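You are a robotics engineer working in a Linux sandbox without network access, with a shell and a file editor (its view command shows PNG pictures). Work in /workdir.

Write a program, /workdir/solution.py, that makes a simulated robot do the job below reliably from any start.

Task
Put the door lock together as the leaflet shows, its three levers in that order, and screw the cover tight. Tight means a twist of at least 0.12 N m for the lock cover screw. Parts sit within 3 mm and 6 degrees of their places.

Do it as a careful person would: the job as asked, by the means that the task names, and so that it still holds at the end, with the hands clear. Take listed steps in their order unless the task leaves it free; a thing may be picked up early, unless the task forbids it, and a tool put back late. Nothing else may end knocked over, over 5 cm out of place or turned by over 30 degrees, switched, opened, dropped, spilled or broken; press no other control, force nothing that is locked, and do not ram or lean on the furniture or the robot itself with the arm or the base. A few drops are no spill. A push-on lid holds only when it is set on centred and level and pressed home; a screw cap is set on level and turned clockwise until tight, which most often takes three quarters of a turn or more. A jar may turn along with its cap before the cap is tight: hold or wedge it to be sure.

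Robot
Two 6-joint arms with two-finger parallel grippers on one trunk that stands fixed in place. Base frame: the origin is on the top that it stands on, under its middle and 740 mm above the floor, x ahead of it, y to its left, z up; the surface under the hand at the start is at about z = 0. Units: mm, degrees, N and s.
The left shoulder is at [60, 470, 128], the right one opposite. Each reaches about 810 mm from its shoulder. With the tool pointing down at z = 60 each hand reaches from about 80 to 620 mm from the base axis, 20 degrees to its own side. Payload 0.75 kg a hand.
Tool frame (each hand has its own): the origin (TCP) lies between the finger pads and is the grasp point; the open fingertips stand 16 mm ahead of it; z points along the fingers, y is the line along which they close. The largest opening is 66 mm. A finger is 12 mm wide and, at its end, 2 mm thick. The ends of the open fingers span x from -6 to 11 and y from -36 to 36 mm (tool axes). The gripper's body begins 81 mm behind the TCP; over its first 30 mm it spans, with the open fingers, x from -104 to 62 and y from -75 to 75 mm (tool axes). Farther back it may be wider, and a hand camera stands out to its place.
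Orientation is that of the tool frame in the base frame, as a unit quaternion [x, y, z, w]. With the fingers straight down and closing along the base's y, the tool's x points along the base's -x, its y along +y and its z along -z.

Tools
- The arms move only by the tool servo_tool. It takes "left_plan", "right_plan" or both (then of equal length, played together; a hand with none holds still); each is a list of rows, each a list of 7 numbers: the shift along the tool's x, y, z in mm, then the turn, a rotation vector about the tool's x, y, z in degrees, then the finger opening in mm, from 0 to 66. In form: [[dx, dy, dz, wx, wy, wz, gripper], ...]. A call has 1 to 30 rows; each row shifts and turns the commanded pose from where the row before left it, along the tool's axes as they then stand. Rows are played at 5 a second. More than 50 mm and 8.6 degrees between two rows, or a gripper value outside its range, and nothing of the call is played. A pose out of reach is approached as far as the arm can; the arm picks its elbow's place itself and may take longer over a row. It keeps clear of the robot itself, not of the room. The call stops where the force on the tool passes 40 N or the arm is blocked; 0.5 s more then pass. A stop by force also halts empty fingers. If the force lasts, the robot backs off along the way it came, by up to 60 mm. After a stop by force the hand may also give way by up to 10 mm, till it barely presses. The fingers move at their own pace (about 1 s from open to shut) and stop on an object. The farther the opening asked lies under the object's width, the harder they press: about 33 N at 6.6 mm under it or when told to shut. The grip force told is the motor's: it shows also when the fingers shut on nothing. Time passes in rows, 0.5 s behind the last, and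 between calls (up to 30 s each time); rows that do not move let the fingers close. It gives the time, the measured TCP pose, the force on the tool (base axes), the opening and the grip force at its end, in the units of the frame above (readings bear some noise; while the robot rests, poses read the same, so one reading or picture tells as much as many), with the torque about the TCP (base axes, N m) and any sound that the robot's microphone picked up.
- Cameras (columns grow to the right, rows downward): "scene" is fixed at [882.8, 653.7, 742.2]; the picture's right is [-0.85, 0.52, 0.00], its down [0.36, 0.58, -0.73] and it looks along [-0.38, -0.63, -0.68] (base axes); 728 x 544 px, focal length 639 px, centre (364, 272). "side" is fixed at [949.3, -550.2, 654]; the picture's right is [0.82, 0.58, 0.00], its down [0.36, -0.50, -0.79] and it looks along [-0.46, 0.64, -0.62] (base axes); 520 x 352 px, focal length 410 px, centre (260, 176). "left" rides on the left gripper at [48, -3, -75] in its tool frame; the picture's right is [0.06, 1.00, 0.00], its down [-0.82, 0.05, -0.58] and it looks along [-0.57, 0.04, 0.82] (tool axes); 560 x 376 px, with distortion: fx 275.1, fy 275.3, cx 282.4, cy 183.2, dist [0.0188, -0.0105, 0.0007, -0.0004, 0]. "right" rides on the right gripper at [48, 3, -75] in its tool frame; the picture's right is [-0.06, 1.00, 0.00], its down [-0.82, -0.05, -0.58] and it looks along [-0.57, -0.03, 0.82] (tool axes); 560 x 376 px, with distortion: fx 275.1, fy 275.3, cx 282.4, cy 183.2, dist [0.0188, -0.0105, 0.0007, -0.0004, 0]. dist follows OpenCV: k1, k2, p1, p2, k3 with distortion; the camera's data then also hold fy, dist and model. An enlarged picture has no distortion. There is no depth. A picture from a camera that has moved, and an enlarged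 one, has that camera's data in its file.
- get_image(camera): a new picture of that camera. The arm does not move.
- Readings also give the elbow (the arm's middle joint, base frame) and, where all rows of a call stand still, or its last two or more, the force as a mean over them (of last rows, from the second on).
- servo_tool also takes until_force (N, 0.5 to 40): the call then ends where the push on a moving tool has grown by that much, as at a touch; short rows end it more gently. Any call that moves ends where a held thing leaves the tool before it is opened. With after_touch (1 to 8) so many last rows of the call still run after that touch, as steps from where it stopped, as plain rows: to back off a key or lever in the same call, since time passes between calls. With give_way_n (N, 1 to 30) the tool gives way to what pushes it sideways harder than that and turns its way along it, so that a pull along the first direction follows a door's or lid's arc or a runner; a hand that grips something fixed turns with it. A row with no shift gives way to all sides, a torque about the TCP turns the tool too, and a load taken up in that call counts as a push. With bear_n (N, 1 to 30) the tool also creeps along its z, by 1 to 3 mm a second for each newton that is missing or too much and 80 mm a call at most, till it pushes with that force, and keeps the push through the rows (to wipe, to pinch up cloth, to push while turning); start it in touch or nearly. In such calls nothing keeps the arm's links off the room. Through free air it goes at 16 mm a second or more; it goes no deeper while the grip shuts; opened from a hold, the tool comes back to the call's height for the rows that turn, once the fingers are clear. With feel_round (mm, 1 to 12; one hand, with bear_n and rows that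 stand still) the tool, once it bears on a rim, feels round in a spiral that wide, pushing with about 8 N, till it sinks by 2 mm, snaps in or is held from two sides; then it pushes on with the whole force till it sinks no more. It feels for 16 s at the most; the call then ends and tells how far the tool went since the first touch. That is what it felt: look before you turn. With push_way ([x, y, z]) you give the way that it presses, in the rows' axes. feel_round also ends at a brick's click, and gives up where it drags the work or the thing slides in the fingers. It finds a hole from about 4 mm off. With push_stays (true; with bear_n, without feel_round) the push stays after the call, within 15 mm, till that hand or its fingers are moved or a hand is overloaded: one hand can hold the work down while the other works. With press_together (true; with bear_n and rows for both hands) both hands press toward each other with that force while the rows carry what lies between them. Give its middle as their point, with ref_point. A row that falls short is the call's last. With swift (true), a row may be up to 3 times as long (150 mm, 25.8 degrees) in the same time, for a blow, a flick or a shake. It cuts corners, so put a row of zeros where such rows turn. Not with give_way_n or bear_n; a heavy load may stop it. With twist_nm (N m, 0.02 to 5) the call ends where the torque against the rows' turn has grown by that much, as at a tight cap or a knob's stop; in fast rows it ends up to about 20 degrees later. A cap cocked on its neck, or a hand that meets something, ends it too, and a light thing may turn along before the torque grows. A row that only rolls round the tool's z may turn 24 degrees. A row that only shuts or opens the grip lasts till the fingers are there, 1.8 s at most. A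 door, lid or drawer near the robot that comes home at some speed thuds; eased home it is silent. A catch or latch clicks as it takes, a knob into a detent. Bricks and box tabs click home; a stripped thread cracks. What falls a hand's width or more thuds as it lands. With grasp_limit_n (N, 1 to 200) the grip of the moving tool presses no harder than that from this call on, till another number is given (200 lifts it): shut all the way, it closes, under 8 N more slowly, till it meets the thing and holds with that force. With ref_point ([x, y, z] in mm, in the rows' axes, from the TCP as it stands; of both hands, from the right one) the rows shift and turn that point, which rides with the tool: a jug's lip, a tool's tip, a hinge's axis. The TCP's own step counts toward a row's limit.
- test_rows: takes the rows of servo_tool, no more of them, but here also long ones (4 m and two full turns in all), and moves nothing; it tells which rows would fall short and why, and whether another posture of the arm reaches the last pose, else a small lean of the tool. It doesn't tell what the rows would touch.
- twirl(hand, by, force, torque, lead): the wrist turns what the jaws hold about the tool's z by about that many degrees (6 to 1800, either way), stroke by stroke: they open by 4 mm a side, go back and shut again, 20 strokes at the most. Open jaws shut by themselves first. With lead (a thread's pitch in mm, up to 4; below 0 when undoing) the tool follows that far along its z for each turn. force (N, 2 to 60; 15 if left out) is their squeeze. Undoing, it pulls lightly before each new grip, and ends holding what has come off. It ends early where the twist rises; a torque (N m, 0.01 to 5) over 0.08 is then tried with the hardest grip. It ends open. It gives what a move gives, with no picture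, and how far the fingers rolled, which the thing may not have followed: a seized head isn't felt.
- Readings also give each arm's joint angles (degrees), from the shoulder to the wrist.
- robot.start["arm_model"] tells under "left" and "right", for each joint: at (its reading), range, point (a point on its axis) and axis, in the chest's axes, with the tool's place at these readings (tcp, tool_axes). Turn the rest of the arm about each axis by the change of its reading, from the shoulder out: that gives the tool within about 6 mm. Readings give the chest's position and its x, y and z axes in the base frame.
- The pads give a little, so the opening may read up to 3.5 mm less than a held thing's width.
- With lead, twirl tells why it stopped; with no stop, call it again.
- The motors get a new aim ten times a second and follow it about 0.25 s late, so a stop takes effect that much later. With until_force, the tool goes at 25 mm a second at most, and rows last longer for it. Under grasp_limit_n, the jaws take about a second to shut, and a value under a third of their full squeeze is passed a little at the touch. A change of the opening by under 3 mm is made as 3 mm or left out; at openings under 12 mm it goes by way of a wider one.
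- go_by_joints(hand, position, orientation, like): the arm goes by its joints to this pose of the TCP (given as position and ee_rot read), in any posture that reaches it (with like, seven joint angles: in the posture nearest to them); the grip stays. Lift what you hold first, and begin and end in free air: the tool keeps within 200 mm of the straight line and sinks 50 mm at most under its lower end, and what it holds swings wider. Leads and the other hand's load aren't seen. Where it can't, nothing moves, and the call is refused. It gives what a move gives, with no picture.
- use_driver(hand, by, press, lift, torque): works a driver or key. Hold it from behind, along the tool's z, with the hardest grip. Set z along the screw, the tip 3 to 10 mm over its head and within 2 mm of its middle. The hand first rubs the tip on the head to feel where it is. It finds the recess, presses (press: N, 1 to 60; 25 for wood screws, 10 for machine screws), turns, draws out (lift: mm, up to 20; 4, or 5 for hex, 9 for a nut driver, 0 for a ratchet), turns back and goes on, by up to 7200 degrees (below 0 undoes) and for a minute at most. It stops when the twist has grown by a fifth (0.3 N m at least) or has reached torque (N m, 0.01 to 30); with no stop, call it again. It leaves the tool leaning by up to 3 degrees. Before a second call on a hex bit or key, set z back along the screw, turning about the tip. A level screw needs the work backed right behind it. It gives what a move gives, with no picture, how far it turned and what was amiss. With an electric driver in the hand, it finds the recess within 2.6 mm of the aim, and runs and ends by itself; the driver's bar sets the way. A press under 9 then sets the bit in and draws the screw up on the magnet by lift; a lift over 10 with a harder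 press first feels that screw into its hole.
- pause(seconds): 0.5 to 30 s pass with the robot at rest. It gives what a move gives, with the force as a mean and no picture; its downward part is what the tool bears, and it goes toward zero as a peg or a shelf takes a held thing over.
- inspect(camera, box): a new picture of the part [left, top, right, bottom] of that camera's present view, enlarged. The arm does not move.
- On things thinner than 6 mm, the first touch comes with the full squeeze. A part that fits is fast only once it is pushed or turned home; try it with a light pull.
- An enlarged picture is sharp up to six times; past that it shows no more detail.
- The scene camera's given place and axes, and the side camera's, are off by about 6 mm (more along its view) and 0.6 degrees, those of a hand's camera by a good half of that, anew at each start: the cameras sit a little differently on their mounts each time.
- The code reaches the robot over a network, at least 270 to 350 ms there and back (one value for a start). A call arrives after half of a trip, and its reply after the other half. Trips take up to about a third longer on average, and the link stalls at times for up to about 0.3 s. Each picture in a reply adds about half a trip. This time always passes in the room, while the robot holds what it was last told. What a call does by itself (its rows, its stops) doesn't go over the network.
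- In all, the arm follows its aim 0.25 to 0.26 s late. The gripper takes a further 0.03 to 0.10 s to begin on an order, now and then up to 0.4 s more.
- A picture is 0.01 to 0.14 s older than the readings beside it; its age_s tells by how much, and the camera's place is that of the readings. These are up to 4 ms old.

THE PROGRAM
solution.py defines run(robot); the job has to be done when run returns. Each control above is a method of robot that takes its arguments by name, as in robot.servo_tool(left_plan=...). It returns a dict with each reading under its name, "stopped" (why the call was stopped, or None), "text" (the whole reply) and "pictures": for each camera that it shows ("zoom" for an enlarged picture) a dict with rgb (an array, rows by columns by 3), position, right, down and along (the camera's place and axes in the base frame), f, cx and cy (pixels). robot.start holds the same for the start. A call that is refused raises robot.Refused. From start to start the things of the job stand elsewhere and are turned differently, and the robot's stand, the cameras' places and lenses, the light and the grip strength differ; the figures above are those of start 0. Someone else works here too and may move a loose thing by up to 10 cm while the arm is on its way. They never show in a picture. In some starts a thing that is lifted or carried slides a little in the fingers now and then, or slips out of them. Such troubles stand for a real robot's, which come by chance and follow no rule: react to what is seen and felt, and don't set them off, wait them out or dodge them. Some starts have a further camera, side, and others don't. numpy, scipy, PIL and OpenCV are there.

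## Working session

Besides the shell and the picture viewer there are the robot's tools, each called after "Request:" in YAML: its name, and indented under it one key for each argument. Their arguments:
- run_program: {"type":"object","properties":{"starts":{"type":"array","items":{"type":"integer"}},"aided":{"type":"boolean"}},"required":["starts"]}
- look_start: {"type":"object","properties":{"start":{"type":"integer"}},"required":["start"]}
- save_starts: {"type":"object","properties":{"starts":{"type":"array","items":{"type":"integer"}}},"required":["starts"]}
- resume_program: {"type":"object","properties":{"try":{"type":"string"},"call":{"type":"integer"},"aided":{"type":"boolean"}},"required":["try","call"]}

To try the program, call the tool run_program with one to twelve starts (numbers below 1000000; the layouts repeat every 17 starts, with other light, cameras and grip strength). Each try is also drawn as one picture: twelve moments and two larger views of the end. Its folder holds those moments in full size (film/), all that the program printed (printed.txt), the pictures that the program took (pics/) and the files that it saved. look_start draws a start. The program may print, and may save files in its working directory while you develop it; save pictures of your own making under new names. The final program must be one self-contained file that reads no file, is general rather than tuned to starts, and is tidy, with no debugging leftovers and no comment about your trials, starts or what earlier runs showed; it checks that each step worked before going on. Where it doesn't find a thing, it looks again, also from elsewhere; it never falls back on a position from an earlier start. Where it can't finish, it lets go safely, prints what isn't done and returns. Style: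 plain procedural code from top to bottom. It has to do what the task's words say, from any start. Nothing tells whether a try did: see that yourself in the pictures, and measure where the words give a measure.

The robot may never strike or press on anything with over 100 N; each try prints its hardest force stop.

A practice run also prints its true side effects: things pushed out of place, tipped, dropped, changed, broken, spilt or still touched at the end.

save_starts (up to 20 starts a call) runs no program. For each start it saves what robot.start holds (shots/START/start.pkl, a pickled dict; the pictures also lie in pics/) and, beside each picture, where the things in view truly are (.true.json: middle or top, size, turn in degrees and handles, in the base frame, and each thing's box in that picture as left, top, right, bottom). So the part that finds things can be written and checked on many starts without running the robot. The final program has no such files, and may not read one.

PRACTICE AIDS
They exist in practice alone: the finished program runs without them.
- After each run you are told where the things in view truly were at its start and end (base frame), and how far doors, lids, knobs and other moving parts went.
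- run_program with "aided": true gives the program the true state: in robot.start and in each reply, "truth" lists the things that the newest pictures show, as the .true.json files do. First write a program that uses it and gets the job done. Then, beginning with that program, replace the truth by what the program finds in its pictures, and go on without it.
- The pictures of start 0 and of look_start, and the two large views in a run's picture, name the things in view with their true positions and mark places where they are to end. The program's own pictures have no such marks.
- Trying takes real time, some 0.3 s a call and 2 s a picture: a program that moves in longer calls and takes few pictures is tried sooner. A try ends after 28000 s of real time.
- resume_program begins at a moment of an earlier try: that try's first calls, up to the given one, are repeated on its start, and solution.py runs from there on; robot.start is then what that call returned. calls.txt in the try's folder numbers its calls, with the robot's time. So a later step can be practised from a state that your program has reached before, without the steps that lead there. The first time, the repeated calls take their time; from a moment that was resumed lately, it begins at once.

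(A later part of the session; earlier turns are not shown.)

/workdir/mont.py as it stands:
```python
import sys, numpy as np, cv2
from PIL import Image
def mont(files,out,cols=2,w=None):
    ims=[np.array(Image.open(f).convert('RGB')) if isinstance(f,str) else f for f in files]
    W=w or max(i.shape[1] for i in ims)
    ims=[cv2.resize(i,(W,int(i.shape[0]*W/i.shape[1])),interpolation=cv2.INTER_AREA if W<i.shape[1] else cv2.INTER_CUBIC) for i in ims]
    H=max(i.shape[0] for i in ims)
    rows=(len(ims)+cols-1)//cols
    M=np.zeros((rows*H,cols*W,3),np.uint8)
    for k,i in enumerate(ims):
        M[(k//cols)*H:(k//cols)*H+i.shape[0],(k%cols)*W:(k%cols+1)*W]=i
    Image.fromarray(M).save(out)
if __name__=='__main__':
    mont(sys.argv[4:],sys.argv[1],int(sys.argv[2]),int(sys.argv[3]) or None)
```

```bash
cd /workdir; d=$(ls -d runs/* | tail -1); echo $d; cut -c1-330 $d/printed.txt; ls $d/pics
```

```text
runs/003_start0
/workdir/runs/003_start0 ['.link', 'solution.py', 'printed.txt', 'pics'] True 2 3.13.15 (main, Aug  5 2026, 12:25:43) [GCC 15.3.0]
[313.6, -162.0, 280.8]
[0 0 0 0 0 0] 1 -> 0.9 [312.9, -162.3, 280.7] [-0.92  1.03  0.46] [50.5, 10.0, 0.0, 67.1, 0.2, 104.3, 50.0] [-0.8, -1.5, -0.2] 66.0 None 0.54
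[-150  -75  150    0    0    0] 5 -> 2.7 [459.4, -238.5, 129.2] [-0.8   1.6   0.11] [30.0, 23.1, 0.0, 76.8, 0.1, 81.9, 29.9] [-4.3, -1.8, -1.9] 66.0 None 0.91
[0 0 0 0 0 0] 1 -> 3.8 [460.1, -238.2, 128.7] [-0.69  1.49  0.11] [30.0, 23.2, 0.0, 76.7, 0.1, 81.8, 29.8] [-4.1, -2.8, -0.3] 66.0 None 0.49
[0 0 0 0 0 0] 5 -> 5.6 [460.3, -238.0, 128.8] [-0.69  1.49  0.11] [30.0, 23.2, 0.0, 76.7, 0.1, 81.8, 29.8] [-3.4, -1.8, -0.6] 66.0 None 0.86
[1 0 0 0 0 0] 1 -> 6.6 [460.5, -238.0, 128.9] [-0.69  1.49  0.11] [30.0, 23.3, 0.0, 76.6, 0.2, 81.8, 29.8] [-2.2, -1.5, -0.3] 66.0 None 0.67
[1 0 0 0 0 0] 1 -> 7.6 [460.8, -237.7, 129.0] [-0.69  1.38  0.23] [30.0, 23.3, 0.0, 76.6, 0.2, 81.7, 29.8] [-1.4, 0.1, 0.0] 66.0 None 0.50
[1 0 0 0 0 0] 1 -> 8.6 [461.1, -237.5, 128.9] [-0.57  1.26  0.23] [30.0, 23.3, 0.0, 76.6, 0.2, 81.6, 29.8] [1.7, 1.6, 0.8] 66.0 None 0.51
[1 0 0 0 0 0] 1 -> 9.7 [461.0, -237.5, 128.8] [-0.57  1.38  0.23] [30.0, 23.3, 0.0, 76.7, 0.2, 81.6, 29.8] [2.0, 0.4, 1.6] 66.0 None 0.53
[1 0 0 0 0 0] 1 -> 10.7 [459.7, -238.1, 127.2] [-0.8   1.6   0.23] [30.1, 23.3, 0.0, 77.0, 0.2, 81.6, 29.8] [4.0, 1.5, 0.8] 66.0 None 0.51
[1 0 0 0 0 0] 1 -> 11.7 [458.9, -238.0, 126.1] [-0.8   1.72  0.23] [30.1, 23.2, 0.0, 77.2, 0.2, 81.4, 29.8] [3.8, 2.2, 0.8] 66.0 None 0.70
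[-1  0  0  0  0  0] 1 -> 12.7 [458.8, -238.0, 126.0] [-0.8   1.72  0.34] [30.1, 23.2, 0.0, 77.3, 0.2, 81.4, 29.8] [3.4, 1.3, 1.1] 66.0 None 0.49
[-1  0  0  0  0  0] 1 -> 13.7 [458.5, -238.1, 126.1] [-0.92  1.83  0.34] [30.1, 23.2, 0.0, 77.3, 0.2, 81.5, 29.8] [0.6, -0.2, -0.9] 66.0 None 0.49
[-1  0  0  0  0  0] 1 -> 14.8 [458.5, -238.1, 126.2] [-0.8   1.83  0.34] [30.1, 23.2, 0.0, 77.3, 0.2, 81.5, 29.8] [1.0, -0.5, -1.2] 66.0 None 0.52
[-1  0  0  0  0  0] 1 -> 15.8 [458.4, -238.0, 126.3] [-0.92  1.83  0.34] [30.2, 23.2, 0.0, 77.2, 0.2, 81.6, 29.8] [-3.3, -1.3, -0.3] 66.0 None 0.50
[-1  0  0  0  0  0] 1 -> 16.8 [458.8, -237.9, 127.3] [-0.8   1.72  0.34] [30.1, 23.2, 0.0, 77.1, 0.2, 81.6, 29.8] [-3.1, -1.9, -1.1] 66.0 None 0.71
[-1  0  0  0  0  0] 1 -> 17.9 [459.3, -237.4, 128.5] [-0.8   1.6   0.34] [30.1, 23.2, 0.0, 76.8, 0.2, 81.8, 29.8] [-3.3, -2.2, -0.4] 66.0 None 0.55
[0 1 0 0 0 0] 1 -> 18.9 [459.7, -237.3, 128.8] [-0.69  1.6   0.34] [30.1, 23.2, 0.0, 76.7, 0.2, 81.8, 29.8] [-3.9, -2.2, -1.3] 66.0 None 0.53
[0 1 0 0 0 0] 1 -> 20.0 [460.8, -236.5, 130.4] [-0.57  1.38  0.34] [30.1, 23.3, 0.0, 76.4, 0.2, 81.9, 29.8] [-4.5, -3.2, -1.2] 66.0 None 0.55
[0 1 0 0 0 0] 1 -> 21.0 [461.3, -236.3, 129.7] [-0.57  1.38  0.34] [30.2, 23.4, 0.0, 76.2, 0.2, 81.9, 29.8] [-4.2, -2.8, -1.3] 66.0 None 0.55
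[0 1 0 0 0 0] 1 -> 22.0 [461.4, -236.1, 129.8] [-0.57  1.38  0.34] [30.2, 23.4, 0.0, 76.2, 0.2, 81.9, 29.8] [-4.9, -2.0, -0.7] 66.0 None 0.72
[0 1 0 0 0 0] 1 -> 23.1 [461.5, -235.8, 129.8] [-0.57  1.38  0.34] [30.2, 23.5, 0.0, 76.0, 0.2, 82.0, 29.8] [-3.8, -2.3, -0.9] 66.0 None 0.55
[0 1 0 0 0 0] 1 -> 24.1 [462.1, -234.5, 129.4] [-0.57  1.38  0.46] [30.3, 23.8, 0.0, 75.8, 0.2, 82.0, 29.8] [-3.5, -2.8, -1.0] 66.0 None 0.55
[ 0 -1  0  0  0  0] 1 -> 25.1 [462.2, -234.4, 129.8] [-0.57  1.38  0.46] [30.3, 23.8, 0.0, 75.7, 0.2, 82.1, 29.8] [-1.8, -1.9, 0.3] 66.0 None 0.52
[ 0 -1  0  0  0  0] 1 -> 26.2 [462.4, -234.2, 129.8] [-0.57  1.26  0.46] [30.3, 23.8, 0.0, 75.6, 0.2, 82.1, 29.8] [-1.7, -1.5, -1.1] 66.0 None 0.54
[ 0 -1  0  0  0  0] 1 -> 27.2 [462.4, -234.2, 129.8] [-0.57  1.26  0.46] [30.3, 23.8, 0.0, 75.6, 0.2, 82.1, 29.8] [0.3, -0.1, -0.6] 66.0 None 0.71
[ 0 -1  0  0  0  0] 1 -> 28.2 [462.4, -234.2, 129.8] [-0.57  1.26  0.46] [30.3, 23.8, 0.0, 75.6, 0.2, 82.1, 29.8] [-2.1, -0.6, -0.1] 66.0 None 0.55
[ 0 -1  0  0  0  0] 1 -> 29.2 [462.4, -234.3, 129.7] [-0.57  1.26  0.46] [30.3, 23.8, 0.0, 75.6, 0.2, 82.1, 29.8] [1.5, 0.3, 1.3] 66.0 None 0.54
[ 0 -1  0  0  0  0] 1 -> 30.4 [462.3, -234.4, 129.2] [-0.57  1.38  0.46] [30.3, 23.8, 0.0, 75.7, 0.2, 82.0, 29.8] [1.6, 1.0, -0.4] 66.0 None 0.58
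[0 0 1 0 0 0] 1 -> 31.5 [462.1, -234.5, 128.3] [-0.57  1.38  0.46] [30.3, 23.8, 0.0, 75.9, 0.2, 81.9, 29.8] [1.9, 1.6, 0.9] 66.0 None 0.56
[0 0 1 0 0 0] 1 -> 32.5 [462.2, -235.1, 127.1] [-0.57  1.38  0.46] [30.2, 23.8, 0.0, 76.1, 0.2, 81.6, 29.7] [2.6, 2.8, 0.0] 66.0 None 0.78
[0 0 1 0 0 0] 1 -> 33.6 [462.0, -235.4, 125.8] [-0.57  1.38  0.46] [30.2, 23.8, 0.0, 76.4, 0.2, 81.3, 29.7] [3.2, 1.7, 1.2] 66.0 None 0.57
[0 0 1 0 0 0] 1 -> 34.6 [461.9, -235.5, 125.7] [-0.57  1.38  0.46] [30.2, 23.8, 0.0, 76.4, 0.2, 81.3, 29.7] [3.3, 1.3, 0.9] 66.0 None 0.53
[0 0 1 0 0 0] 1 -> 35.6 [462.5, -235.2, 125.5] [-0.57  1.26  0.46] [30.2, 23.8, 0.0, 76.5, 0.2, 81.1, 29.7] [1.0, 0.9, 0.4] 66.0 None 0.58
[0 0 1 0 0 0] 1 -> 36.7 [462.5, -235.4, 124.2] [-0.57  1.26  0.46] [30.2, 23.8, 0.0, 76.7, 0.2, 80.9, 29.7] [2.3, 1.3, 1.4] 66.0 None 0.54
[ 0  0 -1  0  0  0] 1 -> 37.7 [462.4, -235.5, 124.1] [-0.46  1.26  0.34] [30.2, 23.8, 0.0, 76.7, 0.2, 80.9, 29.7] [-0.6, -0.9, -0.1] 66.0 None 0.74
[ 0  0 -1  0  0  0] 1 -> 38.8 [461.6, -235.6, 123.9] [-0.57  1.38  0.46] [30.2, 23.8, 0.0, 76.7, 0.2, 81.0, 29.7] [-0.4, 0.2, 0.3] 66.0 None 0.55
[ 0  0 -1  0  0  0] 1 -> 39.9 [461.3, -235.8, 123.9] [-0.69  1.49  0.46] [30.1, 23.8, 0.0, 76.7, 0.2, 81.1, 29.7] [1.5, 0.3, -0.9] 66.0 None 0.59
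[ 0  0 -1  0  0  0] 1 -> 40.9 [462.7, -235.5, 124.1] [-0.46  1.15  0.34] [30.1, 23.8, 0.0, 76.7, 0.2, 80.9, 29.7] [2.6, 2.3, 0.7] 66.0 None 0.55
[ 0  0 -1  0  0  0] 1 -> 42.0 [461.9, -236.1, 124.0] [-0.57  1.38  0.46] [30.1, 23.8, 0.0, 76.8, 0.2, 81.0, 29.7] [0.7, 0.2, 0.0] 66.0 None 0.54
[ 0  0 -1  0  0  0] 1 -> 43.0 [461.2, -236.5, 124.3] [-0.69  1.6   0.34] [30.1, 23.8, 0.0, 76.8, 0.2, 81.3, 29.7] [-0.8, -0.3, -1.5] 66.0 None 0.67
[0 0 0 1 0 0] 1 -> 44.2 [461.2, -239.0, 125.1] [-1.49  1.49  0.46] [30.2, 23.7, 0.0, 76.6, -0.6, 81.8, 29.8] [-1.7, -1.2, -1.0] 66.0 None 0.59
[0 0 0 1 0 0] 1 -> 45.3 [461.4, -238.8, 129.6] [-2.41  1.15  0.57] [30.6, 23.7, 0.0, 75.8, -1.5, 82.8, 30.2] [-3.1, -2.1, -0.7] 66.0 None 0.55
[0 0 0 1 0 0] 1 -> 46.5 [461.5, -239.3, 130.1] [-3.09  1.26  0.69] [30.7, 24.0, 0.0, 75.3, -2.1, 83.4, 30.4] [-2.2, -2.3, -1.3] 66.0 None 0.60
[ 0  0  0 -1  0  0] 1 -> 47.5 [462.2, -237.8, 130.0] [-2.86  1.03  0.69] [30.8, 24.0, 0.0, 75.3, -2.0, 83.1, 30.4] [0.2, -0.2, 0.2] 66.0 None 0.56
[ 0  0  0 -1  0  0] 1 -> 48.5 [462.4, -235.7, 126.4] [-1.72  1.03  0.57] [30.6, 24.0, 0.0, 75.9, -0.9, 81.9, 30.1] [3.9, 1.6, -0.2] 66.0 None 0.74
[ 0  0  0 -1  0  0] 1 -> 49.5 [462.1, -234.8, 125.6] [-0.92  1.37  0.46] [30.4, 24.0, 0.0, 76.1, -0.1, 81.7, 29.9] [3.2, 3.0, 1.2] 66.0 None 0.52
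[0 0 0 0 1 0] 1 -> 50.5 [460.1, -236.7, 126.6] [-0.8   2.52  0.34] [30.0, 24.0, 0.0, 75.9, 0.5, 82.7, 29.5] [-2.8, -1.2, -0.6] 66.0 None 0.52
[0 0 0 0 1 0] 1 -> 51.5 [459.6, -236.5, 129.5] [-0.8   3.09  0.23] [29.9, 24.2, 0.0, 75.0, 0.9, 83.9, 29.5] [-5.0, -1.6, -1.9] 66.0 None 0.53
[0 0 0 0 1 0] 1 -> 52.5 [459.5, -236.1, 129.7] [-0.69  3.78  0.46] [29.8, 24.6, 0.0, 74.3, 1.3, 84.7, 29.1] [-4.1, -2.3, -0.8] 66.0 None 0.53
[ 0  0  0  0 -1  0] 1 -> 53.5 [462.5, -236.7, 126.9] [-0.46  3.21  0.57] [29.6, 24.8, 0.0, 74.6, 1.2, 83.6, 28.7] [3.1, 1.7, 1.0] 66.0 None 0.75
[ 0  0  0  0 -1  0] 1 -> 54.6 [463.0, -238.0, 124.6] [-0.8   2.86  0.69] [29.6, 24.8, 0.0, 75.1, 0.7, 83.0, 28.7] [3.4, 2.1, 0.5] 66.0 None 0.57
[ 0  0  0  0 -1  0] 1 -> 55.6 [463.8, -237.5, 123.1] [-0.57  1.72  0.8 ] [29.8, 24.2, 0.0, 76.3, 0.3, 81.4, 28.9] [5.5, 2.7, 1.4] 66.0 None 0.62
[0 0 0 0 0 1] 1 -> 56.7 [463.0, -238.0, 123.5] [-0.8   1.83 -0.34] [29.8, 24.1, 0.0, 76.3, 0.3, 81.6, 30.1] [2.3, 0.8, -0.4] 66.0 None 0.62
[0 0 0 0 0 1] 1 -> 57.7 [463.3, -237.7, 123.7] [-0.69  1.72 -1.15] [29.8, 24.1, 0.0, 76.3, 0.3, 81.5, 31.0] [3.6, 2.3, 0.4] 66.0 None 0.58
[0 0 0 0 0 1] 1 -> 58.8 [462.8, -238.0, 123.8] [-0.8   1.95 -2.06] [29.8, 24.1, 0.0, 76.4, 0.3, 81.6, 31.8] [1.6, 1.2, -0.1] 66.0 None 0.74
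[ 0  0  0  0  0 -1] 1 -> 59.9 [463.0, -237.8, 123.6] [-0.69  1.72 -1.95] [29.8, 24.0, 0.0, 76.5, 0.3, 81.3, 31.7] [4.1, 2.2, 0.3] 66.0 None 0.59
[ 0  0  0  0  0 -1] 1 -> 60.9 [463.0, -237.8, 123.7] [-0.69  1.72 -1.03] [29.8, 24.0, 0.0, 76.5, 0.3, 81.4, 30.7] [4.4, 2.2, 0.1] 66.0 None 0.55
[ 0  0  0  0  0 -1] 1 -> 61.9 [462.5, -238.2, 123.8] [-0.8   1.83  0.  ] [29.8, 24.0, 0.0, 76.5, 0.3, 81.5, 29.8] [1.6, 1.3, -0.3] 66.0 None 0.56
[0 0 0 0 0 0] 2 -> 63.2 [462.5, -238.1, 124.0] [-0.8   1.83  0.  ] [29.9, 24.0, 0.0, 76.5, 0.3, 81.5, 29.8] [1.3, 0.9, -1.2] 66.0 None 0.62
0.746697187423706 dict_keys(['stopped', 'text', 'taken', 'pictures'])
0.5761189460754395 {'position': array([ 416. , -234.4,  200.5]), 'right': array([ 0.0595,  0.9981, -0.016 ]), 'down': array([ 0.8343, -0.041 ,  0.5499]), 'along': array([ 0.5482, -0.046 , -0.8351]), 'f': 767.0, 'cx': 286.4, 'cy': 286.8, 'age_s': 0.092, 'rgb': (375, 560, 3)}
[0 0 0 0 0 0] 2 -> 65.7 [461.8, -238.2, 124.3] [-0.8   1.83  0.  ] [29.9, 23.9, 0.0, 76.5, 0.2, 81.6, 29.7] [-0.4, -0.1, -0.4] 30.1 None 0.86
0.5839090347290039 dict_keys(['stopped', 'text', 'taken', 'pictures'])
0.5804131031036377 {'position': array([ 415.7, -234.4,  200.9]), 'right': array([ 0.059 ,  0.9982, -0.017 ]), 'down': array([ 0.8348, -0.04  ,  0.5492]), 'along': array([ 0.5474, -0.0466, -0.8355]), 'f': 767.0, 'cx': 286.4, 'cy': 286.8, 'age_s': 0.084, 'rgb': (375, 560, 3)}
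[0 0 0 0 0 0] 2 -> 68.2 [462.9, -237.6, 124.5] [-0.57  1.6   0.23] [29.9, 23.9, 0.0, 76.5, 0.2, 81.3, 29.6] [4.0, 1.6, -0.4] 12.1 None 0.92
0.7512867450714111 dict_keys(['stopped', 'text', 'taken', 'pictures'])
0.5738687515258789 {'position': array([ 416.1, -234.2,  200.9]), 'right': array([ 0.0568,  0.9983, -0.014 ]), 'down': array([ 0.8324, -0.0395,  0.5529]), 'along': array([ 0.5513, -0.043 , -0.8331]), 'f': 767.0, 'cx': 286.4, 'cy': 286.8, 'age_s': 0.084, 'rgb': (375, 560, 3)}
[0 0 0 0 0 0] 2 -> 70.6 [462.8, -237.6, 124.7] [-0.69  1.49  0.23] [29.9, 23.9, 0.0, 76.5, 0.2, 81.3, 29.6] [1.8, 1.6, -0.3] 0.0 None 0.86
0.6254732608795166 dict_keys(['stopped', 'text', 'taken', 'pictures'])
0.5637142658233643 {'position': array([ 416. , -234.3,  201.1]), 'right': array([ 0.0563,  0.9983, -0.0141]), 'down': array([ 0.8322, -0.0391,  0.5532]), 'along': array([ 0.5516, -0.0429, -0.8329]), 'f': 767.0, 'cx': 286.4, 'cy': 286.8, 'age_s': 0.09, 'rgb': (375, 560, 3)}
time_s: 70.6
left_position: [335.7, 106.4, 218.8]
left_ee_rot: [0.004, 1.0, 0.008, -0.007]
left_contact_force: [0.1, 0.3, 1.0]
left_mean force: [-0.27, -0.12, 0.12]
left_wrist_torque: [-0.02, 0.0, -0.01]
left_gripper_width: 66.0
left_grasp_force: 0.2
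left_joint angles: [52.8, 20.8, 0.0, 63.2, 0.1, 97.2, 52.4]
left_elbow: [158.1, 340.8, 387.2]
right_position: [462.8, -237.6, 124.7]
right_ee_rot: [-0.002, 1.0, -0.006, -0.013]
right_contact_force: [1.8, 1.6, -0.3]
right_mean force: [2.51, 1.54, -0.07]
right_wrist_torque: [0.06, 0.01, -0.06]
right_gripper_width: 0.0
right_grasp_force: 26.0
right_joint angles: [29.9, 23.9, 0.0, 76.5, 0.2, 81.3, 29.6]
right_elbow: [212.2, -382.1, 378.1]
right joints allow a turn about the tool's z of: [140.0, -200.0]
chest position: [-0.1, 0.1, 127.9]
chest axes: [[1.0, 0.0, 0.0], [0.0, 1.0, 0.0], [0.0, 0.0, 1.0]]
right hand would fall short: row 1 (row 1: the arm is stretched; short by 177.0 mm and 0.0 degrees; no clear posture reaches the last pose from here)
{'stopped': None, 'text': 'right hand would fall short: row 1 (row 1: the arm is stretched; short by 177.0 mm and 0.0 degrees; no clear posture reaches the last pose from here)', 'right hand would fall short': 'row 1 (row 1: the arm is stretched; short by 177.0 mm and 0.0 degrees; no clear posture reaches the last pose from here
time_s: 73.5
left_position: [335.7, 106.4, 218.8]
left_ee_rot: [0.004, 1.0, 0.008, -0.007]
left_contact_force: [-0.4, 0.0, -0.3]
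left_mean force: [0.19, -0.17, 0.19]
left_wrist_torque: [-0.04, -0.03, 0.06]
left_gripper_width: 66.0
left_grasp_force: 0.1
left_joint angles: [52.8, 20.8, 0.0, 63.2, 0.1, 97.2, 52.4]
left_elbow: [158.1, 340.8, 387.2]
right_position: [462.6, -237.6, 124.9]
right_ee_rot: [-0.002, 1.0, -0.006, -0.013]
right_contact_force: [1.9, 1.2, -0.5]
right_mean force: [2.2, 1.4, -0.2]
right_wrist_torque: [0.06, -0.01, -0.05]
right_gripper_width: 0.0
right_grasp_force: 25.8
right_joint angles: [29.9, 23.8, 0.0, 76.5, 0.2, 81.3, 29.6]
right_elbow: [212.2, -382.1, 378.1]
chest position: [-0.1, 0.1, 127.9]
chest axes: [[1.0, 0.0, 0.0], [0.0, 1.0, 0.0], [0.0, 0.0, 1.0]]
000_left.json
000_left.png
000_right.json
000_right.png
000_scene.json
000_scene.png
000_side.json
000_side.png
072_right.json
072_right.png
073_zoom.json
073_zoom.png
075_right.json
075_right.png
076_zoom.json
076_zoom.png
079_right.json
079_right.png
080_zoom.json
080_zoom.png
082_right.json
082_right.png
083_zoom.json
083_zoom.png
```

```bash
cd /workdir/runs/003_start0/pics; python3 ../../../mont.py /workdir/m1.png 2 760 072_right.png 073_zoom.png 075_right.png 076_zoom.png 082_right.png 083_zoom.png
```

```text
(no output)
```

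View /workdir/m1.png

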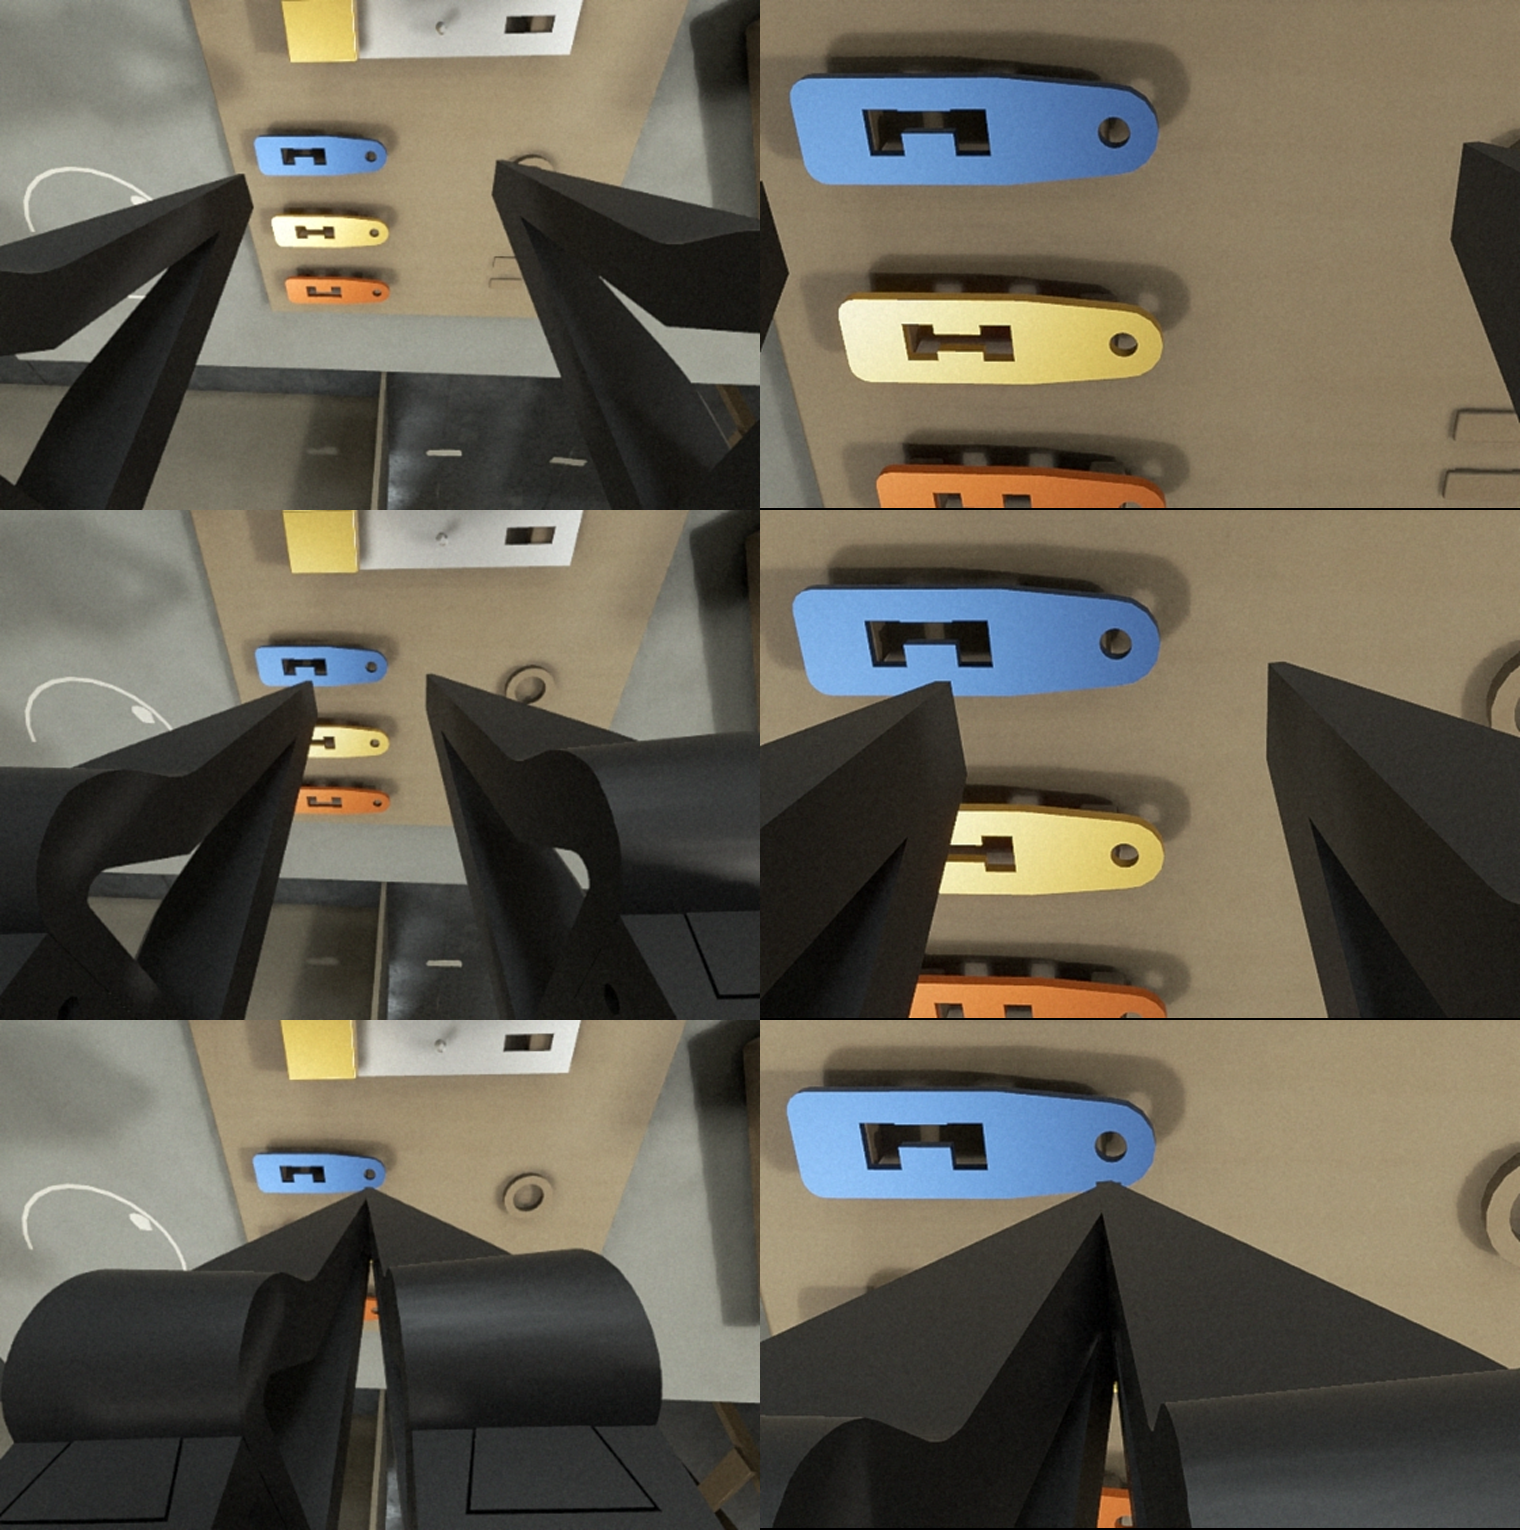

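```bash
cd /workdir; mkdir -p src dev
cat > dev/kin.py <<'EOF'
import numpy as np, cv2
from scipy.spatial.transform import Rotation as Rot
def frame(R=None,p=(0,0,0)):
    T=np.eye(4); T[:3,3]=p
    if R is not None: T[:3,:3]=R
    return T
def rot(v): return cv2.Rodrigues(np.radians(np.asarray(v,float)))[0]
def rotvec(R): return Rot.from_matrix(R[:3,:3]).as_rotvec(degrees=True)
def Rz(a): return frame(rot([0,0,a]))
def Ry(a): return frame(rot([0,a,0]))
def Rx(a): return frame(rot([a,0,0]))
def Tr(x,y,z): return frame(None,(x,y,z))
inv=np.linalg.inv
SH={'left':np.array([60,470,128.]),'right':np.array([60,-470,128.])}
SG={'left':np.array([-1,1,1,-1,1,-1]),'right':np.ones(6)}
def fk(h,q):
    return Tr(*SH[h])@Rz(q[0])@Ry(q[1])@Tr(60,0,300)@Ry(q[2])@Tr(0,0,300)@Rz(q[3])@Ry(q[4])@Tr(0,0,199.7)@Rz(q[5])
def ik(h,T):
    w=T[:3,3]-199.7*T[:3,2]-SH[h]
    a=np.hypot(60,300); r=np.hypot(w[0],w[1]); d=np.linalg.norm(w)
    if d>a+300: return None
    q0=np.degrees(np.arctan2(w[1],w[0]))
    up=np.degrees(np.arctan2(r,w[2])-np.arccos((a*a+d*d-9e4)/(2*a*d)))
    bend=180-np.degrees(np.arccos((a*a+9e4-d*d)/(600*a)))
    o=np.degrees(np.arctan2(60,300)); q1=up-o; q2=bend+o
    M=(Rz(q0)@Ry(q1+q2))[:3,:3].T@T[:3,:3]
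    return np.array([q0,q1,q2,*np.degrees([np.arctan2(M[1,2],M[0,2]),np.arccos(np.clip(M[2,2],-1,1)),np.arctan2(M[2,1],-M[2,0])])])
def pose(r,h): return frame(Rot.from_quat(r[h+'_ee_rot']).as_matrix(),r[h+'_position'])
def qread(r,h): return np.delete(r[h+'_joint angles'],2)*SG[h]
def row(A,B,w):
    D=inv(A)@B
    return [*map(float,D[:3,3]),*map(float,rotvec(D)),float(w)]
def line(A,B,mm=30,deg=7):
    v=rotvec(A[:3,:3].T@B[:3,:3]); n=int(max(1,np.ceil(np.linalg.norm(B[:3,3]-A[:3,3])/mm),np.ceil(np.linalg.norm(v)/deg)))
    return [frame(A[:3,:3]@rot(v*k/n),A[:3,3]+(B[:3,3]-A[:3,3])*k/n) for k in range(1,n+1)]
DOWN=Ry(180)
EOF
cat > solution.py <<'EOF'
import sys,pickle,time; sys.path.insert(0,'/workdir/dev')
from kin import *
def run(robot):
    L=[]; cmd={h:pose(robot.start,h) for h in SH}
    def play(h,Ts,w=66,tag='',**k):
        for i in range(0,len(Ts),30):
            rows=[]
            for T in Ts[i:i+30]: rows.append(row(cmd[h],T,w)); cmd[h]=T
            r=robot.servo_tool(**{h+'_plan':rows},**k); r.pop('pictures',None); r.pop('truth',None)
            L.append((tag,h,cmd[h],r))
        return r
    h='right'
    T=Tr(380,-130,110)@DOWN
    r=robot.go_by_joints(hand=h,position=list(T[:3,3]),orientation=[0,1,0,0]); cmd[h]=T
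    L.append(('gbj',h,T,{k:v for k,v in r.items() if k not in('pictures','truth')}))
    for T in (Tr(380,-130,110)@DOWN, Tr(380,-330,110)@DOWN):
        play(h,line(cmd[h],T),tag='go')
        q=ik(h,T)
        for a in [2.5,2,1.5,1,.5,0,-.5,-1,-1.5,-2,-2.5,-2,-1.5,-1,-.5,0,.5,1,1.5,2]:
            play(h,[fk(h,q+a*np.array([.6,.6,.8,1,1,1]))],tag='tri')
        for k in range(4):
            s=np.array([1,1,1,1,1,1])*(-1)**k
            play(h,[fk(h,q+2*s)],tag='away')
            play(h,[fk(h,q+np.array([.8,.8,1,1.2,1.2,1.2])*a*(-1)**i*(-1)**(k//2)) for i,a in enumerate(np.linspace(1.5,.2,14))]+[fk(h,q)],tag='dither')
        play(h,[fk(h,q)]*15,tag='wait')
    c=[t for t in robot.start['truth'] if 'case' in t['name']][0]
    if abs(c['centre'][0]-482)<2:
        A=Tr(482,-95,100)@Rz(41)@Ry(155)
        play(h,line(cmd[h],A),0,tag='go'); play(h,line(cmd[h],Tr(0,0,-68)@A,10),0,tag='go')
        for k in range(9):
            r=play(h,line(cmd[h],Tr(0,12,0)@cmd[h],4),0,tag='push')
            print(r['right_position'],r['right_contact_force'],r['stopped'])
        play(h,line(cmd[h],Tr(0,-30,80)@cmd[h],20),0,tag='go')
    pickle.dump(L,open('log.pkl','wb'))
EOF
```

```text
(no output)
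```

Request:
run_program:
  starts: [0,18]
  aided: true

```text
start 0: the program crashed; ended at 25 s after 24 calls; force stops 0; side effects: none; picture: runs/004_start0/film.png
truly, at the start (base frame, mm): rim lock case middle [482.0, 22.0, 25.0], turned -151.0 degrees; latch bolt middle [326.0, -237.0, 14.0], turned 140.0 degrees; latch spring middle [382.0, -165.0, 14.0], turned 77.0 degrees; spindle follower middle [405.0, -319.0, 17.0], turned -101.0 degrees; dead bolt middle [430.0, -220.0, 25.0], turned 90.0 degrees; brass lock lever middle [530.0, -272.0, 19.0], turned 90.0 degrees; blued lock lever middle [485.0, -272.0, 19.0], turned 90.0 degrees; copper lock lever middle [575.0, -272.0, 19.0], turned 90.0 degrees; lock cover middle [500.0, 390.0, 19.0], turned -101.0 degrees; lock cover screw middle [483.0, 269.0, 13.0], turned 119.0 degrees; lock cover screw middle [458.0, 172.0, 4.0], turned 117.0 degrees; lock leaflet middle [179.0, 97.0, 133.0], turned 91.0 degrees; short screwdriver middle [380.0, 346.0, 57.0], turned -78.0 degrees; lock cover board middle [461.0, 299.0, 23.0], turned 97.0 degrees; lock parts board middle [470.0, -220.0, 9.0], turned 90.0 degrees
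truly, at the end (base frame, mm): rim lock case middle [482.0, 22.0, 25.0], turned -151.0 degrees; latch bolt middle [326.0, -237.0, 14.0], turned 140.0 degrees; latch spring middle [382.0, -165.0, 14.0], turned 77.0 degrees; spindle follower middle [405.0, -319.0, 17.0], turned -101.0 degrees; dead bolt middle [430.0, -220.0, 25.0], turned 90.0 degrees; brass lock lever middle [530.0, -272.0, 19.0], turned 90.0 degrees; blued lock lever middle [485.0, -272.0, 19.0], turned 90.0 degrees; copper lock lever middle [575.0, -272.0, 19.0], turned 90.0 degrees; lock cover middle [500.0, 390.0, 19.0], turned -101.0 degrees; lock cover screw middle [483.0, 269.0, 13.0], turned 119.0 degrees; lock cover screw middle [458.0, 172.0, 4.0], turned 117.0 degrees; lock parts board middle [470.0, -220.0, 9.0], turned 90.0 degrees; lock leaflet middle [179.0, 97.0, 133.0], turned 91.0 degrees; short screwdriver middle [380.0, 346.0, 57.0], turned -78.0 degrees; lock cover board middle [461.0, 299.0, 23.0], turned 97.0 degrees
Traceback (most recent call last):
  File "solution.py", line 24, in run
    play(h,[fk(h,q+np.array([.8,.8,1,1.2,1.2,1.2])*a*(-1)**i*(-1)**(k//2)) for i,a in enumerate(np.linspace(1.5,.2,14))]+[fk(h,q)],tag='dither')
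    ~~~~^^^^^^^^^^^^^^^^^^^^^^^^^^^^^^^^^^^^^^^^^^^^^^^^^^^^^^^^^^^^^^^^^^^^^^^^^^^^^^^^^^^^^^^^^^^^^^^^^^^^^^^^^^^^^^^^^^^^^^^^^^^^^^^^^^^^^^^^
  File "solution.py", line 9, in play
    r=robot.servo_tool(**{h+'_plan':rows},**k); r.pop('pictures',None); r.pop('truth',None)
Refused: row 2 steps farther than a row can; nothing moved

start 18: the program crashed; ended at 26 s after 24 calls; force stops 0; side effects: none; picture: runs/004_start18/film.png
truly, at the start (base frame, mm): rim lock case middle [441.0, -27.0, 25.0], turned 94.0 degrees; latch bolt middle [370.0, -244.0, 16.0], turned -81.0 degrees; latch spring middle [434.0, -394.0, 5.0], turned -4.0 degrees; spindle follower middle [507.0, -259.0, 17.0], turned 126.0 degrees; dead bolt middle [495.0, -170.0, 17.0], turned 166.0 degrees; brass lock lever middle [533.0, -330.0, 19.0], turned 84.0 degrees; blued lock lever middle [488.0, -325.0, 19.0], turned 84.0 degrees; copper lock lever middle [577.0, -334.0, 19.0], turned 84.0 degrees; lock cover middle [552.0, 199.0, 23.0], turned -59.0 degrees; lock cover screw middle [451.0, 340.0, 12.0], turned 77.0 degrees; lock cover screw middle [436.0, 218.0, 13.0], turned -137.0 degrees; lock leaflet middle [200.0, 57.0, 133.0], turned 92.0 degrees; short screwdriver middle [392.0, 279.0, 57.0], turned -71.0 degrees; lock parts board middle [478.0, -271.0, 9.0], turned 84.0 degrees; lock cover board middle [478.0, 242.0, 23.0], turned 103.0 degrees
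truly, at the end (base frame, mm): rim lock case middle [441.0, -27.0, 25.0], turned 94.0 degrees; latch bolt middle [370.0, -244.0, 16.0], turned -81.0 degrees; latch spring middle [434.0, -394.0, 5.0], turned -4.0 degrees; spindle follower middle [507.0, -259.0, 17.0], turned 126.0 degrees; dead bolt middle [495.0, -170.0, 17.0], turned 166.0 degrees; brass lock lever middle [533.0, -330.0, 19.0], turned 84.0 degrees; blued lock lever middle [488.0, -325.0, 19.0], turned 84.0 degrees; copper lock lever middle [577.0, -334.0, 19.0], turned 84.0 degrees; lock cover middle [552.0, 199.0, 23.0], turned -59.0 degrees; lock cover screw middle [451.0, 340.0, 12.0], turned 77.0 degrees; lock cover screw middle [436.0, 218.0, 13.0], turned -137.0 degrees; lock leaflet middle [200.0, 57.0, 133.0], turned 92.0 degrees; lock parts board middle [478.0, -271.0, 9.0], turned 84.0 degrees; short screwdriver middle [392.0, 279.0, 57.0], turned -71.0 degrees; lock cover board middle [478.0, 242.0, 23.0], turned 103.0 degrees
Traceback (most recent call last):
  File "solution.py", line 24, in run
    play(h,[fk(h,q+np.array([.8,.8,1,1.2,1.2,1.2])*a*(-1)**i*(-1)**(k//2)) for i,a in enumerate(np.linspace(1.5,.2,14))]+[fk(h,q)],tag='dither')
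    ~~~~^^^^^^^^^^^^^^^^^^^^^^^^^^^^^^^^^^^^^^^^^^^^^^^^^^^^^^^^^^^^^^^^^^^^^^^^^^^^^^^^^^^^^^^^^^^^^^^^^^^^^^^^^^^^^^^^^^^^^^^^^^^^^^^^^^^^^^^^
  File "solution.py", line 9, in play
    r=robot.servo_tool(**{h+'_plan':rows},**k); r.pop('pictures',None); r.pop('truth',None)
Refused: row 2 steps farther than a row can; nothing moved
```

```bash
cd /workdir; ls -la --time-style=full-iso runs/*/log.pkl runs/*/solution.py| tail -6; cat > dev/an1.py <<'EOF'
import sys,pickle; sys.path.insert(0,'/workdir/dev')
from kin import *
np.set_printoptions(precision=2,suppress=True,linewidth=200)
L=pickle.load(open(sys.argv[1],'rb'))
for tag,h,C,r in L:
    if tag=='push': continue
    q=ik(h,pose(r,h)); c=ik(h,C)
    print(tag[:3],'c-q',c-q,'F',r[h+'_contact_force'], 'dp',pose(r,h)[:3,3]-C[:3,3] if tag!='tri' else '', (q-qread(r,h)) if tag in('gbj','wait') else '')
EOF
python3 dev/an1.py runs/004_start0/log.pkl
```

```text
-rw-r--r-- 1 agent agent  718 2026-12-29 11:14:29.810162961 +0000 runs/002_start6/solution.py
-rw-r--r-- 1 agent agent 1664 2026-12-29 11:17:36.926318288 +0000 runs/003_start0/solution.py
-rw-r--r-- 1 agent agent 1771 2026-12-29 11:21:37.641422410 +0000 runs/004_start0/solution.py
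-rw-r--r-- 1 agent agent 1771 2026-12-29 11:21:38.634533381 +0000 runs/004_start18/solution.pyls: cannot access 'runs/*/log.pkl': No such file or directory
Traceback (most recent call last):
  File "/workdir/dev/an1.py", line 4, in <module>
    L=pickle.load(open(sys.argv[1],'rb'))
                  ~~~~^^^^^^^^^^^^^^^^^^
FileNotFoundError: [Errno 2] No such file or directory: 'runs/004_start0/log.pkl'
```

```bash
cd /workdir; python3 - <<'EOF'
s=open('solution.py').read()
s=s.replace("np.array([.8,.8,1,1.2,1.2,1.2])*a","np.array([.6,.6,-.8,1,1,-1])*a").replace("fk(h,q+2*s)","fk(h,q+1.5*s)").replace("play(h,[fk(h,q+np.array([.6","play(h,[fk(h,q)]+[fk(h,q+np.array([.6")
s=s.replace("    pickle.dump(L,open('log.pkl','wb'))\n","").replace("L.append((tag,h,cmd[h],r))","L.append((tag,h,cmd[h],r)); pickle.dump(L,open('log.pkl','wb'))")
open('solution.py','w').write(s)
EOF
```

```text
(no output)
```

Request:
run_program:
  starts: [0]
  aided: true

```text
start 0: the program ran to its end; ended at 115 s after 73 calls; force stops 0; side effects: none; picture: runs/005_start0/film.png
truly, at the start (base frame, mm): rim lock case middle [482.0, 22.0, 25.0], turned -151.0 degrees; latch bolt middle [326.0, -237.0, 14.0], turned 140.0 degrees; latch spring middle [382.0, -165.0, 14.0], turned 77.0 degrees; spindle follower middle [405.0, -319.0, 17.0], turned -101.0 degrees; dead bolt middle [430.0, -220.0, 25.0], turned 90.0 degrees; brass lock lever middle [530.0, -272.0, 19.0], turned 90.0 degrees; blued lock lever middle [485.0, -272.0, 19.0], turned 90.0 degrees; copper lock lever middle [575.0, -272.0, 19.0], turned 90.0 degrees; lock cover middle [500.0, 390.0, 19.0], turned -101.0 degrees; lock cover screw middle [483.0, 269.0, 13.0], turned 119.0 degrees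; lock cover screw middle [458.0, 172.0, 4.0], turned 117.0 degrees; lock leaflet middle [179.0, 97.0, 133.0], turned 91.0 degrees; short screwdriver middle [380.0, 346.0, 57.0], turned -78.0 degrees; lock cover board middle [461.0, 299.0, 23.0], turned 97.0 degrees; lock parts board middle [470.0, -220.0, 9.0], turned 90.0 degrees
truly, at the end (base frame, mm): rim lock case middle [477.0, 60.0, 25.0], turned -151.0 degrees; latch bolt middle [326.0, -237.0, 14.0], turned 140.0 degrees; latch spring middle [382.0, -165.0, 14.0], turned 77.0 degrees; spindle follower middle [405.0, -319.0, 17.0], turned -101.0 degrees; dead bolt middle [430.0, -220.0, 25.0], turned 90.0 degrees; brass lock lever middle [530.0, -272.0, 19.0], turned 90.0 degrees; blued lock lever middle [485.0, -272.0, 19.0], turned 90.0 degrees; copper lock lever middle [575.0, -272.0, 19.0], turned 90.0 degrees; lock cover middle [500.0, 390.0, 19.0], turned -101.0 degrees; lock cover screw middle [483.0, 269.0, 13.0], turned 119.0 degrees; lock cover screw middle [458.0, 172.0, 4.0], turned 117.0 degrees; lock leaflet middle [179.0, 97.0, 133.0], turned 91.0 degrees; lock parts board middle [470.0, -220.0, 9.0], turned 90.0 degrees; short screwdriver middle [380.0, 346.0, 57.0], turned -78.0 degrees; lock cover board middle [461.0, 299.0, 23.0], turned 97.0 degrees
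[478.0, -90.1, 21.9] [-3.7, -3.8, 0.8] None
[479.3, -80.2, 21.0] [-4.9, -3.8, 1.7] None
[483.9, -72.9, 21.2] [-5.2, -8.2, 2.6] None
[489.3, -67.6, 22.2] [-5.5, -11.5, 4.6] None
[494.2, -59.6, 23.4] [-5.4, -12.2, 6.0] None
[498.9, -52.4, 24.1] [-3.6, -12.2, 4.7] None
[502.6, -42.7, 25.4] [-3.9, -13.5, 6.3] None
[505.3, -30.8, 26.3] [-3.0, -12.6, 6.6] None
[507.4, -19.6, 26.9] [-3.6, -13.7, 7.9] None
```

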